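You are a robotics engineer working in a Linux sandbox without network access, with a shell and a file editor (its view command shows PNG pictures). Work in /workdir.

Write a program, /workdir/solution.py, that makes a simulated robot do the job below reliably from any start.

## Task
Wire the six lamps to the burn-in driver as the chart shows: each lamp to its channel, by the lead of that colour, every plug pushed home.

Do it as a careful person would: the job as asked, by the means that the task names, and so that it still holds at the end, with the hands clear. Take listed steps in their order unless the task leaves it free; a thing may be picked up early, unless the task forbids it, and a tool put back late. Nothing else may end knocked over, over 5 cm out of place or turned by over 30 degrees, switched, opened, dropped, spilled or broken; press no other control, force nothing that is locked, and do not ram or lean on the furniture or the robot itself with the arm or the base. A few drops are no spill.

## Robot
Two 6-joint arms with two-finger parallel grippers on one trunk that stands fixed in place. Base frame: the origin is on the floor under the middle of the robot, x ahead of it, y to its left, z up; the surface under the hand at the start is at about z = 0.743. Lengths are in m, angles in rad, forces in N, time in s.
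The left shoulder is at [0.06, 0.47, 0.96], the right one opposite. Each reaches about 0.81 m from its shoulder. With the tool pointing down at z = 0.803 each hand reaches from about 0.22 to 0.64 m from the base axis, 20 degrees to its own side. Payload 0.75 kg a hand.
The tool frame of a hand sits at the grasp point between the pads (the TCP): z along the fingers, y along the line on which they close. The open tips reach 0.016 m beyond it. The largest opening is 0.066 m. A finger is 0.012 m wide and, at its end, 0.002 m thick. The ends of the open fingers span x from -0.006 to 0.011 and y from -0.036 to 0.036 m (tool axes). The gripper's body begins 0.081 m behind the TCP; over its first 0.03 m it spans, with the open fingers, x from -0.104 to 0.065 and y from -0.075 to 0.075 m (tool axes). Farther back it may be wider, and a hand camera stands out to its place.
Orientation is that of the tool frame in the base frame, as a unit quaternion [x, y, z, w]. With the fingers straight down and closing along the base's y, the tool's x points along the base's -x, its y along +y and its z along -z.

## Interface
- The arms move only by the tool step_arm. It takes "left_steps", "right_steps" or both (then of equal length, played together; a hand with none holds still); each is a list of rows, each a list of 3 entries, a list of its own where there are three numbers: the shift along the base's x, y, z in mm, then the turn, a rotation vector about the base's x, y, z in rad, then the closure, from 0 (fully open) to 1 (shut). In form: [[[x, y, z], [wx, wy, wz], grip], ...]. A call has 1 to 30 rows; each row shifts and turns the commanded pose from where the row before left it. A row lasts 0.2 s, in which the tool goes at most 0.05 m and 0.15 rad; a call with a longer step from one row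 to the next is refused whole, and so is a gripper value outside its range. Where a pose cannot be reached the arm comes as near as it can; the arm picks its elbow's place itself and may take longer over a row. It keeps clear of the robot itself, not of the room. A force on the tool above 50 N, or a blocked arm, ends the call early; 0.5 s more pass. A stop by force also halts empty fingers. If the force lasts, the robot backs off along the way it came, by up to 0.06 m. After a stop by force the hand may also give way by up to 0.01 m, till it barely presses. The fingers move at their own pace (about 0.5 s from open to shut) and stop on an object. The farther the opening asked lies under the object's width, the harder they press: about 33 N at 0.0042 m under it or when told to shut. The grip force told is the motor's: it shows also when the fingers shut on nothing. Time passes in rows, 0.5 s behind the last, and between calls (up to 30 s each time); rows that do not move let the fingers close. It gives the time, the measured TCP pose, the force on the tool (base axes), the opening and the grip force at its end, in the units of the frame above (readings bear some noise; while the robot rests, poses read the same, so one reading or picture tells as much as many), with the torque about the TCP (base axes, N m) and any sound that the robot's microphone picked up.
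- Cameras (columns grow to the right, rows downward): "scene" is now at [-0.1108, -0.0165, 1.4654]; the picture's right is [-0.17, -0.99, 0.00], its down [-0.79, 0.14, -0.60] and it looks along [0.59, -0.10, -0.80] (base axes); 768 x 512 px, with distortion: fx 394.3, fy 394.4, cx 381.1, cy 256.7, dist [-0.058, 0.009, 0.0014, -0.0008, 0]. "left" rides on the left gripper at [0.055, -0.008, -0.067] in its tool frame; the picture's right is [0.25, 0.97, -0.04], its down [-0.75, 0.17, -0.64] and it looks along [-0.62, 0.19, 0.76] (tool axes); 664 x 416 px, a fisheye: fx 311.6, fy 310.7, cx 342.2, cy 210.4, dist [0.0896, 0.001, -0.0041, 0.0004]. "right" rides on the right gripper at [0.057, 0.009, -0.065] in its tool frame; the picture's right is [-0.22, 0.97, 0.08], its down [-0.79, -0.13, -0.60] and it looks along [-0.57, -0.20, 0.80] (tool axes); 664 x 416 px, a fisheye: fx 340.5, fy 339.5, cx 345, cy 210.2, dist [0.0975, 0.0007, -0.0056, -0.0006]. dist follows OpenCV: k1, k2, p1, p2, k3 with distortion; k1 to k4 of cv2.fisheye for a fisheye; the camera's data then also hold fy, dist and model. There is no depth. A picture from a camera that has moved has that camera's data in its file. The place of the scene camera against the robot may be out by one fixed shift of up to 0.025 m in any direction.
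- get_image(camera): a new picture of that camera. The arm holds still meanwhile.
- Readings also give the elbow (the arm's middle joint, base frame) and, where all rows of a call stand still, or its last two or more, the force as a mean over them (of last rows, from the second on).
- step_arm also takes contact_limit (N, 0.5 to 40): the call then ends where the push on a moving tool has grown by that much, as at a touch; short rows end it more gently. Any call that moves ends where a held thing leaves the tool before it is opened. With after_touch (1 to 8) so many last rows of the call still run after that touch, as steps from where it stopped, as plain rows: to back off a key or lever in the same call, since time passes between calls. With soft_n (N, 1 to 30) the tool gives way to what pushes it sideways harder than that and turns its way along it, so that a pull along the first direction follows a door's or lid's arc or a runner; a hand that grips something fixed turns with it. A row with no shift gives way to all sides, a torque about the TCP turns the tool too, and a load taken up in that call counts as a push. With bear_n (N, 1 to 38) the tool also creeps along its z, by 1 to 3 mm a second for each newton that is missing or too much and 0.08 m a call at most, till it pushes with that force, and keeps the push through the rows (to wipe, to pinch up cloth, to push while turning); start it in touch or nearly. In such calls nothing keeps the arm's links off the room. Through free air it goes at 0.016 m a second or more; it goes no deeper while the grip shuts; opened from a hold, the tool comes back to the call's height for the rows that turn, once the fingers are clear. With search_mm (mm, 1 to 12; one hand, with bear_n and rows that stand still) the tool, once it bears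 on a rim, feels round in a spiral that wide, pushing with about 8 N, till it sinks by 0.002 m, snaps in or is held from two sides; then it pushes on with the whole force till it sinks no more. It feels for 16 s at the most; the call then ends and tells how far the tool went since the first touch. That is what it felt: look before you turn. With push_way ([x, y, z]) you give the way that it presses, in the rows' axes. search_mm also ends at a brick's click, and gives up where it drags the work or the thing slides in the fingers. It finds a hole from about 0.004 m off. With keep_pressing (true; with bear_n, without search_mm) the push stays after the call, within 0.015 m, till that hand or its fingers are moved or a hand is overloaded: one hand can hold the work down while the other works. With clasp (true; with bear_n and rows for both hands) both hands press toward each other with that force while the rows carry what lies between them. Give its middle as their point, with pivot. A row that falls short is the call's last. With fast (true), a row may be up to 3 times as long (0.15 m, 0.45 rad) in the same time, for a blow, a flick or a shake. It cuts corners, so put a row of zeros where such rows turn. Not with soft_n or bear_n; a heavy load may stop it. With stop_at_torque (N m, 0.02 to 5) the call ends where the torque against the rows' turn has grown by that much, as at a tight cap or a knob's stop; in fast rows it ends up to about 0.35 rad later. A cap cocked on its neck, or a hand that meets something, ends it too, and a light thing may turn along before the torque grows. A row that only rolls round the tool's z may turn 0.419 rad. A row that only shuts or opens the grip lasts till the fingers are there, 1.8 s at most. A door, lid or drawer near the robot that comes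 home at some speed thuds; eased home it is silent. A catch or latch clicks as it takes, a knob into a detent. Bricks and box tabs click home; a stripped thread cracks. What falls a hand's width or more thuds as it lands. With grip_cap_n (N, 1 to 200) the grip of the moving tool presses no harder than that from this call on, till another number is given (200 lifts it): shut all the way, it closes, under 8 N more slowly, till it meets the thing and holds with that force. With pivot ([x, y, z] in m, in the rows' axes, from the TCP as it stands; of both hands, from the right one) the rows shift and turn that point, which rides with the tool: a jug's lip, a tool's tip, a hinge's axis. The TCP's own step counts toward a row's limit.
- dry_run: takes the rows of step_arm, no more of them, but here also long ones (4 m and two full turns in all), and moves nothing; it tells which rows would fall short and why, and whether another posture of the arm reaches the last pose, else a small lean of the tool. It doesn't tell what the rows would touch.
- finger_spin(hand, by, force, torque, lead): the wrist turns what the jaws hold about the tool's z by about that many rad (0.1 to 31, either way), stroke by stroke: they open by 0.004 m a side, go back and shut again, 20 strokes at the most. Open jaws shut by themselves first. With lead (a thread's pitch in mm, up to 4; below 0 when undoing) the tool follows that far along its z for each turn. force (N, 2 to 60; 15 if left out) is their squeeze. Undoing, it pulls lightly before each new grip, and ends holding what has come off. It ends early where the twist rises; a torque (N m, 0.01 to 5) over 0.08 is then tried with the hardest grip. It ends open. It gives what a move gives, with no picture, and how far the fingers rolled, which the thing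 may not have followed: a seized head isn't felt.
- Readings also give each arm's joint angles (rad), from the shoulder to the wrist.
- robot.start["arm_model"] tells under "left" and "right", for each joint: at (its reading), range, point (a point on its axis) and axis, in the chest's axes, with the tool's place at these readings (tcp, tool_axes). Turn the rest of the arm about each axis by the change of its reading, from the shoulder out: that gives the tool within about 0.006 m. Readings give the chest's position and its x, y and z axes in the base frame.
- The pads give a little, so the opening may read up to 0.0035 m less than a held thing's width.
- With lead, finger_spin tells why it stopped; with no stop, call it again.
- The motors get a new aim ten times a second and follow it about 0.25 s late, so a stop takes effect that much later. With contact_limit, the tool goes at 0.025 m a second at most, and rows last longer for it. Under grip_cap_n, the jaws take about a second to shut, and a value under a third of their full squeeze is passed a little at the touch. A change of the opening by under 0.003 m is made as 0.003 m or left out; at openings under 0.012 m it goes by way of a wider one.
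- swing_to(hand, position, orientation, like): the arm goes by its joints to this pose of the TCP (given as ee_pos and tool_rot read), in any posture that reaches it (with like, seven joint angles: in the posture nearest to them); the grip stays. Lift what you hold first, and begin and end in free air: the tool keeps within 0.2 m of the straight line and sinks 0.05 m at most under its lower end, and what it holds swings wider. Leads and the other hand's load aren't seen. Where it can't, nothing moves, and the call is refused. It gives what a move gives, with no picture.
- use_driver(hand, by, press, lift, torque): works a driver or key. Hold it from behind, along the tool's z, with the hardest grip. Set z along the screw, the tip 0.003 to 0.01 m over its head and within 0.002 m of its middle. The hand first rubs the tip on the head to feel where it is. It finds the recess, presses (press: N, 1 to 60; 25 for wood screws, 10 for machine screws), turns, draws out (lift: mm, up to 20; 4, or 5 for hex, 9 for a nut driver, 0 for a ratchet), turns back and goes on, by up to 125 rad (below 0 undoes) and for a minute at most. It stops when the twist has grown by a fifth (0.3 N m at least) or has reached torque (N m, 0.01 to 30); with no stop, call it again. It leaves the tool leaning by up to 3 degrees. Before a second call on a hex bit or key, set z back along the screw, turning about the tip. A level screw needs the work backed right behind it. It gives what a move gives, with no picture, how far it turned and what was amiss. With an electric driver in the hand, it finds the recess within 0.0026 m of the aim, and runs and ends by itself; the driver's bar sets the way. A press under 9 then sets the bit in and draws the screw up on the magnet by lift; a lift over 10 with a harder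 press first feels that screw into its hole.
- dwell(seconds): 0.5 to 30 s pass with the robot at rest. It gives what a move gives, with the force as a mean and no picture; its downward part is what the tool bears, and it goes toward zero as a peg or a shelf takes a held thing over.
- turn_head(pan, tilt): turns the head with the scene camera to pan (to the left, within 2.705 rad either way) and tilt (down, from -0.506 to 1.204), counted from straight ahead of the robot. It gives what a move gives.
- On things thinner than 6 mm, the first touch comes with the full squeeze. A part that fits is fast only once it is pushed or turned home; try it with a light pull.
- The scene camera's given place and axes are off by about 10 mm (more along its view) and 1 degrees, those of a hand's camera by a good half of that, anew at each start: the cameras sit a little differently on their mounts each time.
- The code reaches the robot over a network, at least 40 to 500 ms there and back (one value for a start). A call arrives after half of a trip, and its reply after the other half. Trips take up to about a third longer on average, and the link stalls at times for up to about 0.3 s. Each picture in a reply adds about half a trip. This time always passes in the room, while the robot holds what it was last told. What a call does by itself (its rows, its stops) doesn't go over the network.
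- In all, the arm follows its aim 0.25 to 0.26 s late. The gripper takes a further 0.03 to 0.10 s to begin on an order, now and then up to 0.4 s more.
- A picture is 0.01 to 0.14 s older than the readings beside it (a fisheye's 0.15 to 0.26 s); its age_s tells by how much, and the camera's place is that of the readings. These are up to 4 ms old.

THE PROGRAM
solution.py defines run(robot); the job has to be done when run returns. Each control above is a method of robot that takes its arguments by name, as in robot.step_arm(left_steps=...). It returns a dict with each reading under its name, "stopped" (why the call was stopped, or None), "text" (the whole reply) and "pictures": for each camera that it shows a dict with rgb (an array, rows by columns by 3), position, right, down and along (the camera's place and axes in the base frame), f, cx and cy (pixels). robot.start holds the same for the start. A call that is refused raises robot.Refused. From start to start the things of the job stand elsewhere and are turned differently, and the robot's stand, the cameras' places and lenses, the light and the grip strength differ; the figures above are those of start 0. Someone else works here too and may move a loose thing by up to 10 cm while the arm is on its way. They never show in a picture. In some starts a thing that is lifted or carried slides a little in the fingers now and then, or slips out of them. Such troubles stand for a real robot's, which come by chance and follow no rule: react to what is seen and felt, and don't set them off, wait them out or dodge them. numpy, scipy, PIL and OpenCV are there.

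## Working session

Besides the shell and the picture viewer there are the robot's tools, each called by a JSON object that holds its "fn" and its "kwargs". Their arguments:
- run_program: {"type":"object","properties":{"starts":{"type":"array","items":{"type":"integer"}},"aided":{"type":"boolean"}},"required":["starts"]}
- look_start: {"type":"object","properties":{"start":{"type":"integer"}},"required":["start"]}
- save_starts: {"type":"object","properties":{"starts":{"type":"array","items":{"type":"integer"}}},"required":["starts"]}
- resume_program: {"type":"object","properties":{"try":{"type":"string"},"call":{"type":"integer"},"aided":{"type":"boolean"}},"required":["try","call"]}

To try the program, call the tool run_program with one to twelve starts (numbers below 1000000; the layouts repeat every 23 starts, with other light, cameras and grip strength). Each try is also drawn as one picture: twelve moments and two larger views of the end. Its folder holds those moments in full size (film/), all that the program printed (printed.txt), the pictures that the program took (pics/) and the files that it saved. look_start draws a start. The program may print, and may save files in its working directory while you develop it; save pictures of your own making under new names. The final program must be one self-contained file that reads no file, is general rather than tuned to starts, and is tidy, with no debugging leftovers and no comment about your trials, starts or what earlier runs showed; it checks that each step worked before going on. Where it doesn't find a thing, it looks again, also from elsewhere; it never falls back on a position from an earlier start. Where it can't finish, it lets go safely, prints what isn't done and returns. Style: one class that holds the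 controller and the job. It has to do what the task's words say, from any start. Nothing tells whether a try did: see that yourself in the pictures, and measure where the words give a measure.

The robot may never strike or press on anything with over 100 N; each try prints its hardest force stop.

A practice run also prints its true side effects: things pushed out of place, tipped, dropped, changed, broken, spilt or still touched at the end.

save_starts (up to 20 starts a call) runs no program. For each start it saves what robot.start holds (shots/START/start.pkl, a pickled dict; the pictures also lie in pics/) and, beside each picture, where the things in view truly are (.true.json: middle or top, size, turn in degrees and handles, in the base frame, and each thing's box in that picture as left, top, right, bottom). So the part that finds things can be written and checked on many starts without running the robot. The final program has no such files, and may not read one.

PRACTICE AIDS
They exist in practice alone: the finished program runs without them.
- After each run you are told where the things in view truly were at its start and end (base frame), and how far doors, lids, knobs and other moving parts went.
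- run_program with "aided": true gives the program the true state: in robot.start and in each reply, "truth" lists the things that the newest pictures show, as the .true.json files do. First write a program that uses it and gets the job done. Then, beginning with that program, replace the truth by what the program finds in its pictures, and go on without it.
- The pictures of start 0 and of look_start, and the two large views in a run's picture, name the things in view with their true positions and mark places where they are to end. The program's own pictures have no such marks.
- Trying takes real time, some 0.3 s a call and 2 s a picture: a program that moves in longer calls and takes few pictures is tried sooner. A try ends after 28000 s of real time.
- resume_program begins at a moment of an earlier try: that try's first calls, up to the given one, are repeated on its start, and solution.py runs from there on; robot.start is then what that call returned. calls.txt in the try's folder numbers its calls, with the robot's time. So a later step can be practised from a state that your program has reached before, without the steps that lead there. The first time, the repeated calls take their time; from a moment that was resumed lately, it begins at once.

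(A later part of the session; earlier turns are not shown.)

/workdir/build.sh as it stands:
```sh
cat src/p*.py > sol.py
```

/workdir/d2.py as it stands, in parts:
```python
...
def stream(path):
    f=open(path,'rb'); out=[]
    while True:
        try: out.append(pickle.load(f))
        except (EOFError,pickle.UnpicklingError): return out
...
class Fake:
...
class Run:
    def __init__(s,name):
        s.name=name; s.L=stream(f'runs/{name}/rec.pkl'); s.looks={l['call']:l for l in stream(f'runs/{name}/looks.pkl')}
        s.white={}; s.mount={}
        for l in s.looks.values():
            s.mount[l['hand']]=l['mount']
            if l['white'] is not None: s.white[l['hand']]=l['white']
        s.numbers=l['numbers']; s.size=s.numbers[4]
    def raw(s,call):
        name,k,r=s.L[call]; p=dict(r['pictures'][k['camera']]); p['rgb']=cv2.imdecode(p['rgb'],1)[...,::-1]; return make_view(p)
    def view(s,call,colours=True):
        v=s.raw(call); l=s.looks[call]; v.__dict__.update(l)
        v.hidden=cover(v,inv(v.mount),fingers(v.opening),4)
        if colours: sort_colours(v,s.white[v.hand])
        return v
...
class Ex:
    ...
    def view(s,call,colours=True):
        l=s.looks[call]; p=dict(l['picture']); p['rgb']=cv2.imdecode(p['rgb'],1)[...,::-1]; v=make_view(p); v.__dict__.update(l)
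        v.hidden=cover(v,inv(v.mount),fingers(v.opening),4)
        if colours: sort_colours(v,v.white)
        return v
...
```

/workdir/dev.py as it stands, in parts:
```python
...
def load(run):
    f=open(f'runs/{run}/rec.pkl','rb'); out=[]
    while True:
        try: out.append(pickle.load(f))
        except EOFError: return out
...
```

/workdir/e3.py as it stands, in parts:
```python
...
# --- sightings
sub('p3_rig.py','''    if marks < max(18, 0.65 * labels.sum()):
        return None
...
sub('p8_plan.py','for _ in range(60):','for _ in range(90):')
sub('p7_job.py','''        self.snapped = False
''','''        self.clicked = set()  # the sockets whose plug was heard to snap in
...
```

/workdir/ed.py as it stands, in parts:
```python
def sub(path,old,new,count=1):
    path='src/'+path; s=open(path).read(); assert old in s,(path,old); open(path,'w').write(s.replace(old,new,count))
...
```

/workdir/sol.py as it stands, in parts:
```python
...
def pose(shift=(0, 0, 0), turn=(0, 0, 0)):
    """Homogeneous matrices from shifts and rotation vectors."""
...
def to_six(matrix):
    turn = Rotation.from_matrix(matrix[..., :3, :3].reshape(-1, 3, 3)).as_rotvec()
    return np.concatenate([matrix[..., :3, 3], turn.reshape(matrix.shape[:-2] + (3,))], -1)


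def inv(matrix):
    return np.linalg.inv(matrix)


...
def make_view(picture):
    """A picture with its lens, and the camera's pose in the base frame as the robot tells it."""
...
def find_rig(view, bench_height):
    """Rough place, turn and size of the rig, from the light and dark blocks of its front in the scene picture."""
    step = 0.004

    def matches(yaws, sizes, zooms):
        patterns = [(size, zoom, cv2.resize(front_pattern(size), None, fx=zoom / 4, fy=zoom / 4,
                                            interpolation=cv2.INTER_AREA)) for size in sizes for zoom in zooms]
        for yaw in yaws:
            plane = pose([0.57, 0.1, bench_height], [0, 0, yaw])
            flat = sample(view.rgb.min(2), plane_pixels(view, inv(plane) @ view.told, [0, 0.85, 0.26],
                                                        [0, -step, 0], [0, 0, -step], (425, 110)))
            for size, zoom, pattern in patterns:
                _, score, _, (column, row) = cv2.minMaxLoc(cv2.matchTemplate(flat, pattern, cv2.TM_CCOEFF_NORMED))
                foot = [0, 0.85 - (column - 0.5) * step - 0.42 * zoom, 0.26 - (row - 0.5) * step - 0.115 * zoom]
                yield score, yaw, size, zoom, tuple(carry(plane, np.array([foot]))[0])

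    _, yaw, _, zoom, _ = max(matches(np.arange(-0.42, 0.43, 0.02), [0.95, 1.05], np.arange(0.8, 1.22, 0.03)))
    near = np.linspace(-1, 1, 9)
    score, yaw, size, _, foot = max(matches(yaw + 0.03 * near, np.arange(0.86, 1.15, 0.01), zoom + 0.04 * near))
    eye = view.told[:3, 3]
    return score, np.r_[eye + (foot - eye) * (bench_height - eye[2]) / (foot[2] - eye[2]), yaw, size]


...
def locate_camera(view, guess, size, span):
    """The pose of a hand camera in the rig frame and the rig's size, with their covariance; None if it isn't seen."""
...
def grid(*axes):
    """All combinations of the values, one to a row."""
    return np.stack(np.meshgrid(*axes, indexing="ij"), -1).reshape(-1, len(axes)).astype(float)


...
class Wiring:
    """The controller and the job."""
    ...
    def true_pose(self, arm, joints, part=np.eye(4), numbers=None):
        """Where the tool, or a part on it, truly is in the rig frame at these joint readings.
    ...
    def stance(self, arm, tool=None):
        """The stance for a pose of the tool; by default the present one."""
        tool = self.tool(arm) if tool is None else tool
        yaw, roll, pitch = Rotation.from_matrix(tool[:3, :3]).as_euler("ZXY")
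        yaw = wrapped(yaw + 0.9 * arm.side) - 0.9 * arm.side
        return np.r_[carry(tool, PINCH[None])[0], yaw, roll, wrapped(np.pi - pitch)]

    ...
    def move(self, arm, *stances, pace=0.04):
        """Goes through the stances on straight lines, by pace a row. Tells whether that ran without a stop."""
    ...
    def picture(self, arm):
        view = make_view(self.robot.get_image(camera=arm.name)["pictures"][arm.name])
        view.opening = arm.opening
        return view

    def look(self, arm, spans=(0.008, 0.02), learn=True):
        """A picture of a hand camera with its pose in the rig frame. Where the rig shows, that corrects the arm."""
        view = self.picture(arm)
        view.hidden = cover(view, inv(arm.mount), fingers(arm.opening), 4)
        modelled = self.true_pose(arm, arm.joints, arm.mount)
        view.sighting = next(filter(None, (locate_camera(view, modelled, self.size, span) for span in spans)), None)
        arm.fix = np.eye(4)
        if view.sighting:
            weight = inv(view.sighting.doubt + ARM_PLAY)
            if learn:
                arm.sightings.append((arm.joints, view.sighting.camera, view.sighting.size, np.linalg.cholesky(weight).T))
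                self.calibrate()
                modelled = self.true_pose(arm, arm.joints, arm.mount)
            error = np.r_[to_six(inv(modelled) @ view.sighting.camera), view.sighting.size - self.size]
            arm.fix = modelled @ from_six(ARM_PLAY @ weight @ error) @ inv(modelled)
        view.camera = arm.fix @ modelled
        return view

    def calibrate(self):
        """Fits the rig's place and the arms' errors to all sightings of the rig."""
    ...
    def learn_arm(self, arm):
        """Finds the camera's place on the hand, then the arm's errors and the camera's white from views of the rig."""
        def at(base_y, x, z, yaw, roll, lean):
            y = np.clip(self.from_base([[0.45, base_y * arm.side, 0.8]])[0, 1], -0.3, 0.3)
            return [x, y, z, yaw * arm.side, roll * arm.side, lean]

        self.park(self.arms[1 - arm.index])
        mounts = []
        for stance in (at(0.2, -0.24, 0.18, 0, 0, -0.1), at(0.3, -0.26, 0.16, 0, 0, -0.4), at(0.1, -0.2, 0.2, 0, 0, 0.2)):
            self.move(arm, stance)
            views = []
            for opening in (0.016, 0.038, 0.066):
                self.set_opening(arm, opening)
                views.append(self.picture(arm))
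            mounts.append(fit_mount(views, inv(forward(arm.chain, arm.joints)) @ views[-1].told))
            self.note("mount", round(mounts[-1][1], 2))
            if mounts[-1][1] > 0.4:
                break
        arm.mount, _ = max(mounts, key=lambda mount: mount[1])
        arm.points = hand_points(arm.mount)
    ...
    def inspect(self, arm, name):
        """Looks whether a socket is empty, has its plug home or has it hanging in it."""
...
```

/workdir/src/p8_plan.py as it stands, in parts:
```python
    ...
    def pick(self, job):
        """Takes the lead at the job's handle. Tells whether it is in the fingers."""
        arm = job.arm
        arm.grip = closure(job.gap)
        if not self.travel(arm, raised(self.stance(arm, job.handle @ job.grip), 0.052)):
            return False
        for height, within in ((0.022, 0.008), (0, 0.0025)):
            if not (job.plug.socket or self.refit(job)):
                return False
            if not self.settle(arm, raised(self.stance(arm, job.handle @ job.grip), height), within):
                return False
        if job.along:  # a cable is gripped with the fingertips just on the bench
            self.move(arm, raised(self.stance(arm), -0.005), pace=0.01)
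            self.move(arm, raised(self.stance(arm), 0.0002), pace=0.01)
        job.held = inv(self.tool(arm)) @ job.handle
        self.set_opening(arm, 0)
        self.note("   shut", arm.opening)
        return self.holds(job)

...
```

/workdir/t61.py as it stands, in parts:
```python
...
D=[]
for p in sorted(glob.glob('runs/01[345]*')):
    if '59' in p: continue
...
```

{"fn": "run_program", "kwargs": {"starts": [58,59,60,67,69,70,71,72,73,74,75]}}

```text
start 58: the program ran to its end; ended at 119 s after 54 calls; force stops 0; side effects: none; picture: runs/017_start58/film.png
truly, at the start (base frame, m): red lead middle [0.385, 0.308, 0.748]; red plug middle [0.369, 0.152, 0.748], turned 96.0 degrees; red plug middle [0.463, 0.226, 0.748], turned 114.0 degrees; blue lead middle [0.287, 0.175, 0.746]; blue plug middle [0.303, 0.044, 0.748], turned -89.0 degrees; blue plug middle [0.358, 0.057, 0.748], turned 11.0 degrees; yellow lead middle [0.297, 0.338, 0.744]; yellow plug middle [0.245, 0.162, 0.748], turned 81.0 degrees; yellow plug middle [0.329, 0.249, 0.748], turned -110.0 degrees; green lead middle [0.396, -0.056, 0.744]; green plug middle [0.436, 0.084, 0.748], turned 63.0 degrees; green plug middle [0.479, 0.063, 0.748], turned 70.0 degrees; white lead middle [0.451, -0.159, 0.744]; white plug middle [0.436, 0.004, 0.748], turned 103.0 degrees; white plug middle [0.466, -0.043, 0.748], turned -134.0 degrees; orange lead middle [0.324, -0.227, 0.745]
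truly, at the end (base frame, m): red lead middle [0.385, 0.308, 0.748]; red plug middle [0.369, 0.152, 0.748], turned 96.0 degrees; red plug middle [0.463, 0.226, 0.748], turned 114.0 degrees; blue lead middle [0.287, 0.175, 0.746]; blue plug middle [0.303, 0.044, 0.748], turned -89.0 degrees; blue plug middle [0.358, 0.057, 0.748], turned 11.0 degrees; yellow lead middle [0.297, 0.338, 0.744]; yellow plug middle [0.245, 0.162, 0.748], turned 81.0 degrees; yellow plug middle [0.329, 0.249, 0.748], turned -110.0 degrees; green lead middle [0.396, -0.056, 0.744]; green plug middle [0.436, 0.084, 0.748], turned 63.0 degrees; green plug middle [0.479, 0.063, 0.748], turned 70.0 degrees; white lead middle [0.451, -0.159, 0.744]; white plug middle [0.436, 0.004, 0.748], turned 103.0 degrees; white plug middle [0.466, -0.043, 0.748], turned -134.0 degrees; orange lead middle [0.324, -0.227, 0.745]

start 59: the program ran to its end; ended at 56 s after 28 calls; force stops 0; side effects: none; picture: runs/017_start59/film.png
truly, at the start (base frame, m): red lead middle [0.505, 0.391, 0.8]; red plug middle [0.436, 0.333, 0.755], turned -34.0 degrees; red plug middle [0.499, 0.245, 0.755], turned 159.0 degrees; blue lead middle [0.323, 0.468, 0.751]; blue plug middle [0.252, 0.343, 0.755], turned -145.0 degrees; blue plug middle [0.305, 0.326, 0.755], turned -85.0 degrees; yellow lead middle [0.379, 0.348, 0.751]; yellow plug middle [0.354, 0.206, 0.755], turned 112.0 degrees; yellow plug middle [0.402, 0.206, 0.755], turned 106.0 degrees; green lead middle [0.463, -0.163, 0.752]; green plug middle [0.442, -0.028, 0.755], turned -85.0 degrees; green plug middle [0.464, -0.017, 0.755], turned -153.0 degrees; white lead middle [0.43, -0.088, 0.757]; white plug middle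 [0.418, 0.054, 0.755], turned 113.0 degrees; white plug middle [0.465, 0.047, 0.755], turned -97.0 degrees; orange lead middle [0.386, -0.068, 0.752]
truly, at the end (base frame, m): red lead middle [0.505, 0.391, 0.8]; red plug middle [0.436, 0.333, 0.755], turned -34.0 degrees; red plug middle [0.499, 0.245, 0.755], turned 159.0 degrees; blue lead middle [0.323, 0.468, 0.751]; blue plug middle [0.252, 0.343, 0.755], turned -145.0 degrees; blue plug middle [0.305, 0.326, 0.755], turned -85.0 degrees; yellow lead middle [0.379, 0.348, 0.751]; yellow plug middle [0.354, 0.206, 0.755], turned 112.0 degrees; yellow plug middle [0.402, 0.206, 0.755], turned 106.0 degrees; green lead middle [0.463, -0.163, 0.752]; green plug middle [0.442, -0.028, 0.755], turned -85.0 degrees; green plug middle [0.464, -0.017, 0.755], turned -153.0 degrees; white lead middle [0.43, -0.088, 0.757]; white plug middle [0.418, 0.054, 0.755], turned 113.0 degrees; white plug middle [0.465, 0.047, 0.755], turned -97.0 degrees; orange lead middle [0.386, -0.068, 0.752]
Not done: no plug is home in 1, 2, 3, 4, 5, 6, A, B, C, D, E, F

start 60: the program ran to its end; ended at 120 s after 54 calls; force stops 0; side effects: none; picture: runs/017_start60/film.png
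truly, at the start (base frame, m): red lead middle [0.492, 0.4, 0.739]; red plug middle [0.422, 0.25, 0.742], turned 27.0 degrees; red plug middle [0.519, 0.291, 0.742], turned -81.0 degrees; blue lead middle [0.327, 0.216, 0.741]; blue plug middle [0.307, 0.115, 0.742], turned -57.0 degrees; blue plug middle [0.324, 0.049, 0.742], turned 84.0 degrees; yellow lead middle [0.38, 0.293, 0.739]; yellow plug middle [0.235, 0.219, 0.743], turned -139.0 degrees; yellow plug middle [0.4, 0.136, 0.742], turned 123.0 degrees; green lead middle [0.383, -0.027, 0.739]; green plug middle [0.437, 0.106, 0.742], turned 58.0 degrees; green plug middle [0.478, 0.081, 0.742], turned 51.0 degrees; white lead middle [0.411, -0.145, 0.739]; white plug middle [0.447, -0.016, 0.742], turned -131.0 degrees; white plug middle [0.504, -0.025, 0.742], turned 132.0 degrees; orange lead middle [0.281, -0.156, 0.74]
truly, at the end (base frame, m): red lead middle [0.492, 0.4, 0.739]; red plug middle [0.422, 0.25, 0.742], turned 27.0 degrees; red plug middle [0.519, 0.291, 0.742], turned -81.0 degrees; blue lead middle [0.327, 0.216, 0.741]; blue plug middle [0.307, 0.115, 0.742], turned -57.0 degrees; blue plug middle [0.324, 0.049, 0.742], turned 84.0 degrees; yellow lead middle [0.38, 0.293, 0.739]; yellow plug middle [0.235, 0.219, 0.743], turned -139.0 degrees; yellow plug middle [0.4, 0.136, 0.742], turned 123.0 degrees; green lead middle [0.383, -0.027, 0.739]; green plug middle [0.437, 0.106, 0.742], turned 58.0 degrees; green plug middle [0.478, 0.081, 0.742], turned 51.0 degrees; white lead middle [0.411, -0.145, 0.739]; white plug middle [0.447, -0.016, 0.742], turned -131.0 degrees; white plug middle [0.504, -0.025, 0.742], turned 132.0 degrees; orange lead middle [0.281, -0.156, 0.74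]

start 67: the program ran to its end; ended at 129 s after 56 calls; force stops 0; side effects: none; picture: runs/017_start67/film.png
truly, at the start (base frame, m): red lead middle [0.433, 0.263, 0.736]; red plug middle [0.382, 0.12, 0.739], turned 114.0 degrees; red plug middle [0.429, 0.133, 0.739], turned -66.0 degrees; blue lead middle [0.36, 0.264, 0.737]; blue plug middle [0.319, 0.181, 0.739], turned 1.0 degrees; blue plug middle [0.359, 0.108, 0.739], turned -93.0 degrees; yellow lead middle [0.408, 0.427, 0.735]; yellow plug middle [0.41, 0.28, 0.739], turned 118.0 degrees; yellow plug middle [0.455, 0.296, 0.739], turned -145.0 degrees; green lead middle [0.473, 0.056, 0.738]; green plug middle [0.503, 0.19, 0.74], turned -65.0 degrees; green plug middle [0.512, 0.113, 0.739], turned -88.0 degrees; white lead middle [0.532, -0.165, 0.736]; white plug middle [0.519, -0.05, 0.739], turned -57.0 degrees; white plug middle [0.523, -0.016, 0.739], turned 148.0 degrees; orange lead middle [0.276, -0.113, 0.735]
truly, at the end (base frame, m): red lead middle [0.433, 0.263, 0.736]; red plug middle [0.382, 0.12, 0.739], turned 114.0 degrees; red plug middle [0.429, 0.133, 0.739], turned -66.0 degrees; blue lead middle [0.36, 0.264, 0.737]; blue plug middle [0.319, 0.181, 0.739], turned 1.0 degrees; blue plug middle [0.359, 0.108, 0.739], turned -93.0 degrees; yellow lead middle [0.408, 0.427, 0.735]; yellow plug middle [0.41, 0.28, 0.739], turned 118.0 degrees; yellow plug middle [0.455, 0.296, 0.739], turned -145.0 degrees; green lead middle [0.473, 0.056, 0.738]; green plug middle [0.503, 0.19, 0.74], turned -65.0 degrees; green plug middle [0.512, 0.113, 0.739], turned -88.0 degrees; white lead middle [0.532, -0.165, 0.736]; white plug middle [0.519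, -0.05, 0.739], turned -57.0 degrees; white plug middle [0.523, -0.016, 0.739], turned 148.0 degrees; orange lead middle [0.276, -0.113, 0.735]

start 69: the program ran to its end; ended at 107 s after 52 calls; force stops 0; side effects: none; picture: runs/017_start69/film.png
truly, at the start (base frame, m): red lead middle [0.459, 0.192, 0.747]; red plug middle [0.452, 0.043, 0.75], turned 129.0 degrees; red plug middle [0.514, 0.092, 0.75], turned -128.0 degrees; blue lead middle [0.354, 0.136, 0.746]; blue plug middle [0.286, 0.007, 0.75], turned 61.0 degrees; blue plug middle [0.332, -0.008, 0.75], turned 74.0 degrees; yellow lead middle [0.351, 0.259, 0.747]; yellow plug middle [0.291, 0.136, 0.75], turned -116.0 degrees; yellow plug middle [0.426, 0.115, 0.75], turned -48.0 degrees; green lead middle [0.421, -0.219, 0.746]; green plug middle [0.428, -0.091, 0.75], turned -135.0 degrees; green plug middle [0.466, -0.071, 0.75], turned 80.0 degrees; white lead middle [0.492, -0.36, 0.746]; white plug middle [0.479, -0.231, 0.75], turned -43.0 degrees; white plug middle [0.522, -0.209, 0.75], turned 119.0 degrees; orange lead middle [0.25, -0.258, 0.746]
truly, at the end (base frame, m): red lead middle [0.459, 0.192, 0.747]; red plug middle [0.452, 0.043, 0.75], turned 129.0 degrees; red plug middle [0.514, 0.092, 0.75], turned -128.0 degrees; blue lead middle [0.354, 0.136, 0.746]; blue plug middle [0.286, 0.007, 0.75], turned 61.0 degrees; blue plug middle [0.332, -0.008, 0.75], turned 74.0 degrees; yellow lead middle [0.351, 0.259, 0.747]; yellow plug middle [0.291, 0.136, 0.75], turned -116.0 degrees; yellow plug middle [0.426, 0.115, 0.75], turned -48.0 degrees; green lead middle [0.421, -0.219, 0.746]; green plug middle [0.428, -0.091, 0.75], turned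 -135.0 degrees; green plug middle [0.466, -0.071, 0.75], turned 80.0 degrees; white lead middle [0.492, -0.36, 0.746]; white plug middle [0.479, -0.231, 0.75], turned -43.0 degrees; white plug middle [0.522, -0.209, 0.75], turned 119.0 degrees; orange lead middle [0.25, -0.258, 0.746]

start 70: the program ran to its end; ended at 121 s after 54 calls; force stops 0; side effects: none; picture: runs/017_start70/film.png
truly, at the start (base frame, m): red lead middle [0.482, 0.202, 0.748]; red plug middle [0.409, 0.058, 0.752], turned 61.0 degrees; red plug middle [0.543, 0.063, 0.752], turned 36.0 degrees; blue lead middle [0.287, 0.382, 0.749]; blue plug middle [0.281, 0.237, 0.752], turned 96.0 degrees; blue plug middle [0.312, 0.242, 0.752], turned -76.0 degrees; yellow lead middle [0.356, 0.347, 0.748]; yellow plug middle [0.359, 0.199, 0.752], turned 66.0 degrees; yellow plug middle [0.377, 0.208, 0.752], turned 89.0 degrees; green lead middle [0.271, 0.025, 0.748]; green plug middle [0.29, 0.163, 0.752], turned 2.0 degrees; green plug middle [0.346, 0.152, 0.752], turned -108.0 degrees; white lead middle [0.508, -0.142, 0.749]; white plug middle [0.434, -0.034, 0.752], turned -120.0 degrees; white plug middle [0.496, 0.018, 0.752], turned 66.0 degrees; orange lead middle [0.363, -0.285, 0.748]
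truly, at the end (base frame, m): red lead middle [0.482, 0.202, 0.748]; red plug middle [0.409, 0.058, 0.752], turned 61.0 degrees; red plug middle [0.543, 0.063, 0.752], turned 36.0 degrees; blue lead middle [0.287, 0.382, 0.749]; blue plug middle [0.281, 0.237, 0.752], turned 96.0 degrees; blue plug middle [0.312, 0.242, 0.752], turned -76.0 degrees; yellow lead middle [0.356, 0.347, 0.748]; yellow plug middle [0.359, 0.199, 0.752], turned 66.0 degrees; yellow plug middle [0.377, 0.208, 0.752], turned 89.0 degrees; green lead middle [0.271, 0.025, 0.748]; green plug middle [0.29, 0.163, 0.752], turned 2.0 degrees; green plug middle [0.346, 0.152, 0.752], turned -108.0 degrees; white lead middle [0.508, -0.142, 0.749]; white plug middle [0.434, -0.034, 0.752], turned -120.0 degrees; white plug middle [0.496, 0.018, 0.752], turned 66.0 degrees; orange lead middle [0.363, -0.285, 0.748]

start 71: the program ran to its end; ended at 124 s after 56 calls; force stops 0; side effects: none; picture: runs/017_start71/film.png
truly, at the start (base frame, m): red lead middle [0.478, 0.246, 0.753]; red plug middle [0.449, 0.088, 0.756], turned -93.0 degrees; red plug middle [0.506, 0.139, 0.756], turned 42.0 degrees; blue lead middle [0.312, 0.235, 0.753]; blue plug middle [0.237, 0.134, 0.756], turned -106.0 degrees; blue plug middle [0.381, 0.063, 0.756], turned 128.0 degrees; yellow lead middle [0.436, 0.466, 0.753]; yellow plug middle [0.323, 0.372, 0.756], turned -135.0 degrees; yellow plug middle [0.44, 0.31, 0.756], turned 84.0 degrees; green lead middle [0.41, -0.206, 0.753]; green plug middle [0.407, -0.083, 0.756], turned -130.0 degrees; green plug middle [0.433, -0.049, 0.756], turned 73.0 degrees; white lead middle [0.486, -0.176, 0.753]; white plug middle [0.504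, -0.048, 0.756], turned -54.0 degrees; white plug middle [0.537, -0.032, 0.756], turned 53.0 degrees; orange lead middle [0.296, -0.146, 0.753]
truly, at the end (base frame, m): red lead middle [0.478, 0.246, 0.753]; red plug middle [0.449, 0.088, 0.756], turned -93.0 degrees; red plug middle [0.506, 0.139, 0.756], turned 42.0 degrees; blue lead middle [0.312, 0.235, 0.753]; blue plug middle [0.237, 0.134, 0.756], turned -106.0 degrees; blue plug middle [0.381, 0.063, 0.756], turned 128.0 degrees; yellow lead middle [0.436, 0.466, 0.753]; yellow plug middle [0.323, 0.372, 0.756], turned -135.0 degrees; yellow plug middle [0.44, 0.31, 0.756], turned 84.0 degrees; green lead middle [0.41, -0.206, 0.753]; green plug middle [0.407, -0.083, 0.756], turned -130.0 degrees; green plug middle [0.433, -0.049, 0.756], turned 73.0 degrees; white lead middle [0.486, -0.176, 0.753]; white plug middle [0.504, -0.048, 0.756], turned -54.0 degrees; white plug middle [0.537, -0.032, 0.756], turned 53.0 degrees; orange lead middle [0.296, -0.146, 0.753]

start 72: the program ran to its end; ended at 104 s after 52 calls; force stops 0; side effects: none; picture: runs/017_start72/film.png
truly, at the start (base frame, m): red lead middle [0.425, 0.171, 0.744]; red plug middle [0.416, 0.005, 0.748], turned 80.0 degrees; red plug middle [0.468, 0.079, 0.748], turned -126.0 degrees; blue lead middle [0.269, 0.133, 0.745]; blue plug middle [0.282, 0.004, 0.748], turned 24.0 degrees; blue plug middle [0.253, -0.016, 0.748], turned -21.0 degrees; yellow lead middle [0.38, 0.32, 0.744]; yellow plug middle [0.336, 0.198, 0.748], turned -129.0 degrees; yellow plug middle [0.36, 0.171, 0.748], turned 83.0 degrees; green lead middle [0.372, -0.307, 0.744]; green plug middle [0.384, -0.167, 0.748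], turned -121.0 degrees; green plug middle [0.403, -0.168, 0.748], turned 103.0 degrees; white lead middle [0.471, -0.23, 0.745]; white plug middle [0.485, -0.081, 0.748], turned -88.0 degrees; white plug middle [0.469, -0.1, 0.748], turned -53.0 degrees; orange lead middle [0.299, -0.274, 0.744]
truly, at the end (base frame, m): red lead middle [0.425, 0.171, 0.744]; red plug middle [0.416, 0.005, 0.748], turned 80.0 degrees; red plug middle [0.468, 0.079, 0.748], turned -126.0 degrees; blue lead middle [0.269, 0.133, 0.745]; blue plug middle [0.282, 0.004, 0.748], turned 24.0 degrees; blue plug middle [0.253, -0.016, 0.748], turned -21.0 degrees; yellow lead middle [0.38, 0.32, 0.744]; yellow plug middle [0.336, 0.198, 0.748], turned -129.0 degrees; yellow plug middle [0.36, 0.171, 0.748], turned 83.0 degrees; green lead middle [0.372, -0.307, 0.744]; green plug middle [0.384, -0.167, 0.748], turned -121.0 degrees; green plug middle [0.403, -0.168, 0.748], turned 103.0 degrees; white lead middle [0.471, -0.23, 0.745]; white plug middle [0.485, -0.081, 0.748], turned -88.0 degrees; white plug middle [0.469, -0.1, 0.748], turned -53.0 degrees; orange lead middle [0.299, -0.274, 0.744]

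start 73: the program ran to its end; ended at 141 s after 54 calls; force stops 0; side effects: none; picture: runs/017_start73/film.png
truly, at the start (base frame, m): red lead middle [0.461, 0.223, 0.744]; red plug middle [0.461, 0.113, 0.748], turned -154.0 degrees; red plug middle [0.447, 0.064, 0.748], turned -4.0 degrees; blue lead middle [0.226, 0.258, 0.745]; blue plug middle [0.201, 0.119, 0.748], turned -74.0 degrees; blue plug middle [0.264, 0.156, 0.748], turned -77.0 degrees; yellow lead middle [0.366, 0.25, 0.744]; yellow plug middle [0.313, 0.143, 0.748], turned -112.0 degrees; yellow plug middle [0.417, 0.082, 0.748], turned 113.0 degrees; green lead middle [0.302, -0.082, 0.744]; green plug middle [0.277, 0.098, 0.748], turned 124.0 degrees; green plug middle [0.401, -0.016, 0.748], turned -126.0 degrees; white lead middle [0.481, -0.132, 0.745]; white plug middle [0.496, -0.01, 0.748], turned -152.0 degrees; white plug middle [0.469, 0.021, 0.748], turned 160.0 degrees; orange lead middle [0.215, -0.14, 0.744]
truly, at the end (base frame, m): red lead middle [0.461, 0.223, 0.744]; red plug middle [0.461, 0.113, 0.748], turned -154.0 degrees; red plug middle [0.447, 0.064, 0.748], turned -4.0 degrees; blue lead middle [0.226, 0.258, 0.745]; blue plug middle [0.201, 0.119, 0.748], turned -74.0 degrees; blue plug middle [0.264, 0.156, 0.748], turned -77.0 degrees; yellow lead middle [0.366, 0.25, 0.744]; yellow plug middle [0.313, 0.143, 0.748], turned -112.0 degrees; yellow plug middle [0.417, 0.082, 0.748], turned 113.0 degrees; green lead middle [0.302, -0.082, 0.744]; green plug middle [0.277, 0.098, 0.748], turned 124.0 degrees; green plug middle [0.401, -0.016, 0.748], turned -126.0 degrees; white lead middle [0.481, -0.132, 0.745]; white plug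 middle [0.496, -0.01, 0.748], turned -152.0 degrees; white plug middle [0.469, 0.021, 0.748], turned 160.0 degrees; orange lead middle [0.215, -0.14, 0.744]

start 74: the program ran to its end; ended at 109 s after 54 calls; force stops 0; side effects: none; picture: runs/017_start74/film.png
truly, at the start (base frame, m): red lead middle [0.499, 0.265, 0.746]; red plug middle [0.473, 0.114, 0.75], turned 76.0 degrees; red plug middle [0.497, 0.136, 0.75], turned -83.0 degrees; blue lead middle [0.242, 0.418, 0.746]; blue plug middle [0.232, 0.283, 0.75], turned -72.0 degrees; blue plug middle [0.278, 0.272, 0.75], turned 106.0 degrees; yellow lead middle [0.394, 0.372, 0.746]; yellow plug middle [0.323, 0.25, 0.75], turned -93.0 degrees; yellow plug middle [0.387, 0.223, 0.75], turned 90.0 degrees; green lead middle [0.37, -0.024, 0.748]; green plug middle [0.311, 0.095, 0.75], turned -88.0 degrees; green plug middle [0.398, 0.124, 0.75], turned -128.0 degrees; white lead middle [0.373, -0.164, 0.746]; white plug middle [0.458, -0.076, 0.75], turned -128.0 degrees; white plug middle [0.502, -0.073, 0.75], turned 34.0 degrees; orange lead middle [0.261, -0.064, 0.746]
truly, at the end (base frame, m): red lead middle [0.499, 0.265, 0.746]; red plug middle [0.473, 0.114, 0.75], turned 76.0 degrees; red plug middle [0.497, 0.136, 0.75], turned -83.0 degrees; blue lead middle [0.242, 0.418, 0.746]; blue plug middle [0.232, 0.283, 0.75], turned -72.0 degrees; blue plug middle [0.278, 0.272, 0.75], turned 106.0 degrees; yellow lead middle [0.394, 0.372, 0.746]; yellow plug middle [0.323, 0.25, 0.75], turned -93.0 degrees; yellow plug middle [0.387, 0.223, 0.75], turned 90.0 degrees; green lead middle [0.37, -0.024, 0.748]; green plug middle [0.311, 0.095, 0.75], turned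 -88.0 degrees; green plug middle [0.398, 0.124, 0.75], turned -128.0 degrees; white lead middle [0.373, -0.164, 0.746]; white plug middle [0.458, -0.076, 0.75], turned -128.0 degrees; white plug middle [0.502, -0.073, 0.75], turned 34.0 degrees; orange lead middle [0.261, -0.064, 0.746]

start 75: the program ran to its end; ended at 110 s after 54 calls; force stops 0; side effects: none; picture: runs/017_start75/film.png
truly, at the start (base frame, m): red lead middle [0.417, 0.215, 0.752]; red plug middle [0.323, 0.101, 0.755], turned -80.0 degrees; red plug middle [0.436, 0.062, 0.755], turned 80.0 degrees; blue lead middle [0.287, 0.199, 0.752]; blue plug middle [0.273, 0.067, 0.755], turned -82.0 degrees; blue plug middle [0.294, 0.05, 0.755], turned 89.0 degrees; yellow lead middle [0.422, 0.273, 0.752]; yellow plug middle [0.325, 0.164, 0.755], turned -168.0 degrees; yellow plug middle [0.456, 0.112, 0.755], turned 115.0 degrees; green lead middle [0.349, -0.267, 0.752]; green plug middle [0.384, -0.127, 0.755], turned 64.0 degrees; green plug middle [0.428, -0.146, 0.755], turned 69.0 degrees; white lead middle [0.451, -0.112, 0.753]; white plug middle [0.427, 0.03, 0.755], turned 75.0 degrees; white plug middle [0.472, 0.027, 0.755], turned 104.0 degrees; orange lead middle [0.319, -0.195, 0.754]
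truly, at the end (base frame, m): red lead middle [0.417, 0.215, 0.752]; red plug middle [0.323, 0.101, 0.755], turned -80.0 degrees; red plug middle [0.436, 0.062, 0.755], turned 80.0 degrees; blue lead middle [0.287, 0.199, 0.752]; blue plug middle [0.273, 0.067, 0.755], turned -82.0 degrees; blue plug middle [0.294, 0.05, 0.755], turned 89.0 degrees; yellow lead middle [0.422, 0.273, 0.752]; yellow plug middle [0.325, 0.164, 0.755], turned -168.0 degrees; yellow plug middle [0.456, 0.112, 0.755], turned 115.0 degrees; green lead middle [0.349, -0.267, 0.752]; green plug middle [0.384, -0.127, 0.755], turned 64.0 degrees; green plug middle [0.428, -0.146, 0.755], turned 69.0 degrees; white lead middle [0.451, -0.112, 0.753]; white plug middle [0.427, 0.03, 0.755], turned 75.0 degrees; white plug middle [0.472, 0.027, 0.755], turned 104.0 degrees; orange lead middle [0.319, -0.195, 0.754]
```

```bash
cd /workdir && export OMP_NUM_THREADS=1 OPENBLAS_NUM_THREADS=1 && sed -i 's/closure(job.gap)/closure(job.grips.gap)/' src/p8_plan.py && sh build.sh && grep -h Error runs/017_*/out.txt | sort | uniq -c; cat runs/017_start59/out.txt; grep -h sightings runs/017_*/out.txt | grep None | sed 's/np.int64//g'; cat > t53.py <<'E'
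from d2 import *
r=Run('017_start59')
print([(i,x[0],x[1]) for i,x in enumerate(r.L[:8]) if x[0]!='step_arm'])
v=r.raw(4); print(find_rig(v,0.743)[0], find_rig(v,0.743)[1]*1000)
for c,l in r.looks.items(): print(c,l['numbers'][:5]*1000,l['sighting'] and (l['sighting'].share,l['sighting'].size))
print(glob.glob('runs/017_start59/pics/*scene*'))
E
python3 t53.py
```

```text
     10 AttributeError: 'types.SimpleNamespace' object has no attribute 'gap'
11 mount 0.94
27 sightings [None, None, None, None, None, None, None, None]
28 END ['1', '2', '3', '4', '5', '6', 'A', 'B', 'C', 'D', 'E', 'F'] 0 0
real 62 cpu 10 MB 160
27 sightings [None, None, None, None, None, None, None, None]
23 sightings [(155), (106), (227), (194), None, (167)]
23 sightings [None, (106), (210), (187), (51), (129)]
[(0, 'start', {}), (3, 'turn_head', {'pan': 0.1, 'tilt': 0.8}), (4, 'get_image', {'camera': 'scene'}), (7, 'get_image', {'camera': 'right'})]
0.8333648443222046 [556.3 151.8 743.   -7.5 940. ]
13 [556.3 151.8 743.   -7.5 940. ] None
15 [556.3 151.8 743.   -7.5 940. ] None
17 [556.3 151.8 743.   -7.5 940. ] None
19 [556.3 151.8 743.   -7.5 940. ] None
21 [556.3 151.8 743.   -7.5 940. ] None
23 [556.3 151.8 743.   -7.5 940. ] None
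25 [556.3 151.8 743.   -7.5 940. ] None
27 [556.3 151.8 743.   -7.5 940. ] None
['runs/017_start59/pics/000_scene.png', 'runs/017_start59/pics/000_scene.json', 'runs/017_start59/pics/005_scene.png', 'runs/017_start59/pics/005_scene.json']
```

```bash
cd /workdir && export OMP_NUM_THREADS=1 OPENBLAS_NUM_THREADS=1 && cat > t53.py <<'E'
from d2 import *
r=Run('017_start59')
for c in r.looks:
    v=r.view(c,False); res=[]
    for d in grid([-.04,-.02,0,.02,.04,.06],[0],[-.02,0,.02]):
        s=locate_camera(v,pose(d)@v.camera,.932,.05)
        if s: res.append((s.marks,tuple(d),s))
    if res:
        m,d,s=max(res,key=lambda a:a[0]); print(c,len(res),m,d,round(s.share,2),round(s.size,3),(s.camera-v.camera)[:3,3]*1000,to_six(s.camera@inv(v.camera))[3:]*1000)
    else: print(c,None)
print(glob.glob('runs/*start13'))
E
python3 t53.py
```

```text
13 8 133 (np.float64(0.02), np.float64(0.0), np.float64(-0.02)) 1.0 0.929 [52.5 11.2 -7.4] [ 10.6   5.  -58.4]
15 9 106 (np.float64(0.02), np.float64(0.0), np.float64(-0.02)) 1.0 0.935 [52.  12.9 -5.9] [  6.1   3.9 -59.1]
17 5 162 (np.float64(0.02), np.float64(0.0), np.float64(-0.02)) 0.99 0.933 [53.4 12.2 -5.4] [ 15.4  26.4 -55.9]
19 7 191 (np.float64(0.02), np.float64(0.0), np.float64(0.02)) 0.98 0.932 [49.2 13.2 -7.9] [  5.7  23.  -52.2]
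21 11 65 (np.float64(0.0), np.float64(0.0), np.float64(-0.02)) 1.0 0.939 [51.3  9.9 -8.7] [ -3.4 -23.  -61.9]
23 9 83 (np.float64(0.02), np.float64(0.0), np.float64(-0.02)) 1.0 0.931 [52.3 11.8 -6.8] [ 10.2   2.5 -60.1]
25 9 98 (np.float64(0.02), np.float64(0.0), np.float64(-0.02)) 0.98 0.934 [50.4 12.  -7.4] [ 12.3   7.7 -56.5]
27 10 146 (np.float64(0.0), np.float64(0.0), np.float64(0.02)) 1.0 0.941 [52.  11.8 -5.8] [  7.7 -11.  -61.7]
['runs/007_start13']
```

```bash
cd /workdir && export OMP_NUM_THREADS=1 OPENBLAS_NUM_THREADS=1 && cat > t63.py <<'E'
from d2 import *
import sol,inspect
src=inspect.getsource(sol.find_rig).replace("yaw, size]\n","yaw, size],np.array(foot),eye,zoom\n").replace("score, yaw, size, _, foot","score, yaw, size, zoom, foot")
exec(src)
def head(path,n):
    f=open(path,'rb'); return [pickle.load(f) for _ in range(n)]
E=[]
for p in sorted(glob.glob('runs/01[345]*')+glob.glob('runs/017_start7*')+glob.glob('runs/017_start69')):
    Ls=stream(p+'/looks.pkl'); L=head(p+'/rec.pkl',8)
    name,k,r=[x for x in L if x[0]=='get_image' and x[1]['camera']=='scene'][0]
    q=dict(r['pictures']['scene']); q['rgb']=cv2.imdecode(q['rgb'],1)[...,::-1]
    sc,rig,foot,eye,zoom=find_rig(make_view(q),.743)
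    alt=eye+(foot-eye)/zoom
    j=Wiring(Fake(L[0][2])); j.numbers[:5]=rig
    l=[l for l in Ls if l['sighting']][0]
    e=(l['sighting'].camera-j.true_pose(j.arms[1],l['joints'],l['mount']))[:3,3] if '59' not in p else np.array([.052,.011,-.007])
    E.append(np.r_[e,(alt-rig[:3])]*1000)
E=np.array(E); print(E[:,0].round()); print((E[:,0]+E[:,3]).round())
for w in (0,.3,.5,.7,1): print(w,(E[:,:2]+w*E[:,3:5]).mean(0),(E[:,:2]+w*E[:,3:5]).std(0),np.abs(E[:,:2]+w*E[:,3:5]).max(0))
print(E[:,2].mean(),E[:,2].std(),np.abs(E[:,2]).max())
E
python3 t63.py
```

```text
[  7. -10.   2.   9.   8.  36.  31.  16.  10.  11.  10.  15.  21.   3.  -1.  -8.  -6.  52. -21. -17.   3.  28.   1.  11. -15.  -8. -16.  -9.  20.  41.  10.  13.   6.  -5.]
[ 14.  -9.  14.   6.   5.  12.  25.  -1.  -6.  -1.  -5.  14.  32.  -5. -16.  -7.  -5.  28. -10.  -9.  -0.   9.   6.   3.   6.   3.   5. -14.  10.  18.   5.  15.  -1. -22.]
0 [7.3 2.6] [16.8 11.5] [52.  31.5]
0.3 [6.2 2.4] [14.5 11.6] [44.9 32.7]
0.5 [5.4 2.4] [13.4 11.7] [40.1 33.4]
0.7 [4.7 2.3] [12.6 11.9] [35.4 34.2]
1 [3.5 2.2] [12.2 12. ] [31.8 35.3]
-0.7431876412665899 6.160368047928996 11.405222465337372
```

```bash
cd /workdir && export OMP_NUM_THREADS=1 OPENBLAS_NUM_THREADS=1 && cat > e5.py <<'E'
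from ed import *
sub('p3_rig.py',"score, yaw, size, _, foot = max","score, yaw, size, zoom, foot = max")
sub('p3_rig.py',"return score, np.r_[eye + (foot - eye) * (bench_height - eye[2]) / (foot[2] - eye[2]), yaw, size]","return score, np.r_[(eye + (foot - eye) / zoom)[:2], bench_height, yaw, size]")
sub('p7_job.py','''    def look(self, arm, spans=(0.008, 0.02), learn=True):
        """A picture of a hand camera with its pose in the rig frame. Where the rig shows, that corrects the arm."""''','''    def look(self, arm, spans=(0.008, 0.02), aheads=(0,)):
        """A picture of a hand camera with its pose in the rig frame. Where the rig shows, that corrects the arm.

        The camera is sought within the spans of where it should be, or of places so far ahead of that.
        """''')
sub('p7_job.py','''        view.sighting = next(filter(None, (locate_camera(view, modelled, self.size, span) for span in spans)), None)
''','''        tries = (locate_camera(view, pose([x, 0, 0]) @ modelled, self.size, span) for x in aheads for span in spans)
        view.sighting = next(filter(None, tries), None)
''')
sub('p7_job.py','''            if learn:
                arm.sightings.append((arm.joints, view.sighting.camera, view.sighting.size, np.linalg.cholesky(weight).T))
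                self.calibrate()
                modelled = self.true_pose(arm, arm.joints, arm.mount)
''','''            arm.sightings.append((arm.joints, view.sighting.camera, view.sighting.size, np.linalg.cholesky(weight).T))
            self.calibrate()
            modelled = self.true_pose(arm, arm.joints, arm.mount)
''')
sub('p7_job.py','''                self.move(arm, stance)
                views.append(self.look(arm, spans=(0.021, 0.05) if arm.sightings else (0.05,)))
''','''                self.move(arm, stance if arm.sightings else [min(stance[0], -0.14), *stance[1:]])
                views.append(self.look(arm, (0.021, 0.05) if arm.sightings else (0.05,), (0, 0.03, -0.03)))
''')
E
python3 e5.py && sh build.sh && grep -n 'learn=' sol.py; cat sol.py rec.py > solution.py; cat > chk.py <<'E'
# lists attribute names that are read but never written anywhere
import ast,sys,builtins
t=ast.parse(open(sys.argv[1]).read()); w=set(); r={}
for n in ast.walk(t):
    if isinstance(n,ast.Attribute):
        if isinstance(n.ctx,ast.Store): w.add(n.attr)
        else:
            b=n
            while isinstance(b,ast.Attribute): b=b.value
            if not(isinstance(b,ast.Name) and b.id in('np','cv2','Rotation')): r.setdefault(n.attr,n.lineno)
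    if isinstance(n,ast.Call) and getattr(n.func,'id','')=='SimpleNamespace': w|={k.arg for k in n.keywords}
    if isinstance(n,ast.FunctionDef): w.add(n.name)
print('read only',sorted(set(r)-w)); 
names={n.id for n in ast.walk(t) if isinstance(n,ast.Name) and isinstance(n.ctx,ast.Load)}
print('never read',sorted(w-set(r)-names), sorted({n.id for n in ast.walk(t) if isinstance(n,ast.Name) and isinstance(n.ctx,ast.Store)}-names))
print('job.',sorted({n.attr for n in ast.walk(t) if isinstance(n,ast.Attribute) and getattr(n.value,'id','')=='job'}))
for f in ast.walk(t):
    if isinstance(f,ast.FunctionDef):
        s={n.id for n in ast.walk(f) if isinstance(n,ast.Name) and isinstance(n.ctx,ast.Store)}|{a.arg for a in f.args.args}; l={n.id for n in ast.walk(f) if isinstance(n,ast.Name) and isinstance(n.ctx,ast.Load)}
        if s-l-{'_','self'}: print('unused in',f.name,s-l-{'_','self'})
import symtable
def walk(tab,top):
    for s in tab.get_symbols():
        if s.is_global() and s.is_referenced() and s.get_name() not in top and not hasattr(builtins,s.get_name()): print('UNDEFINED',tab.get_name(),s.get_name())
    for c in tab.get_children(): walk(c,top)
tab=symtable.symtable(open(sys.argv[1]).read(),'x','exec'); walk(tab,{s.get_name() for s in tab.get_symbols() if s.is_assigned() or s.is_imported() or s.is_namespace()})
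E
python3 chk.py sol.py
```

```text
read only ['Refused', 'T', 'add', 'all', 'any', 'append', 'as_euler', 'as_matrix', 'as_rotvec', 'astype', 'copy', 'discard', 'get', 'get_image', 'intersection', 'isalpha', 'isdigit', 'items', 'join', 'max', 'mean', 'min', 'note', 'pop', 'query', 'record', 'reshape', 'shape', 'split', 'start', 'step_arm', 'sum', 'tolist', 'turn_head', 'update', 'values']
never read ['__init__'] ['_']
job. ['along', 'arm', 'arrived', 'cost', 'grip', 'grips', 'handle', 'held', 'others', 'planned', 'plug', 'roll', 'socket', 'spot', 'tolerance']
```

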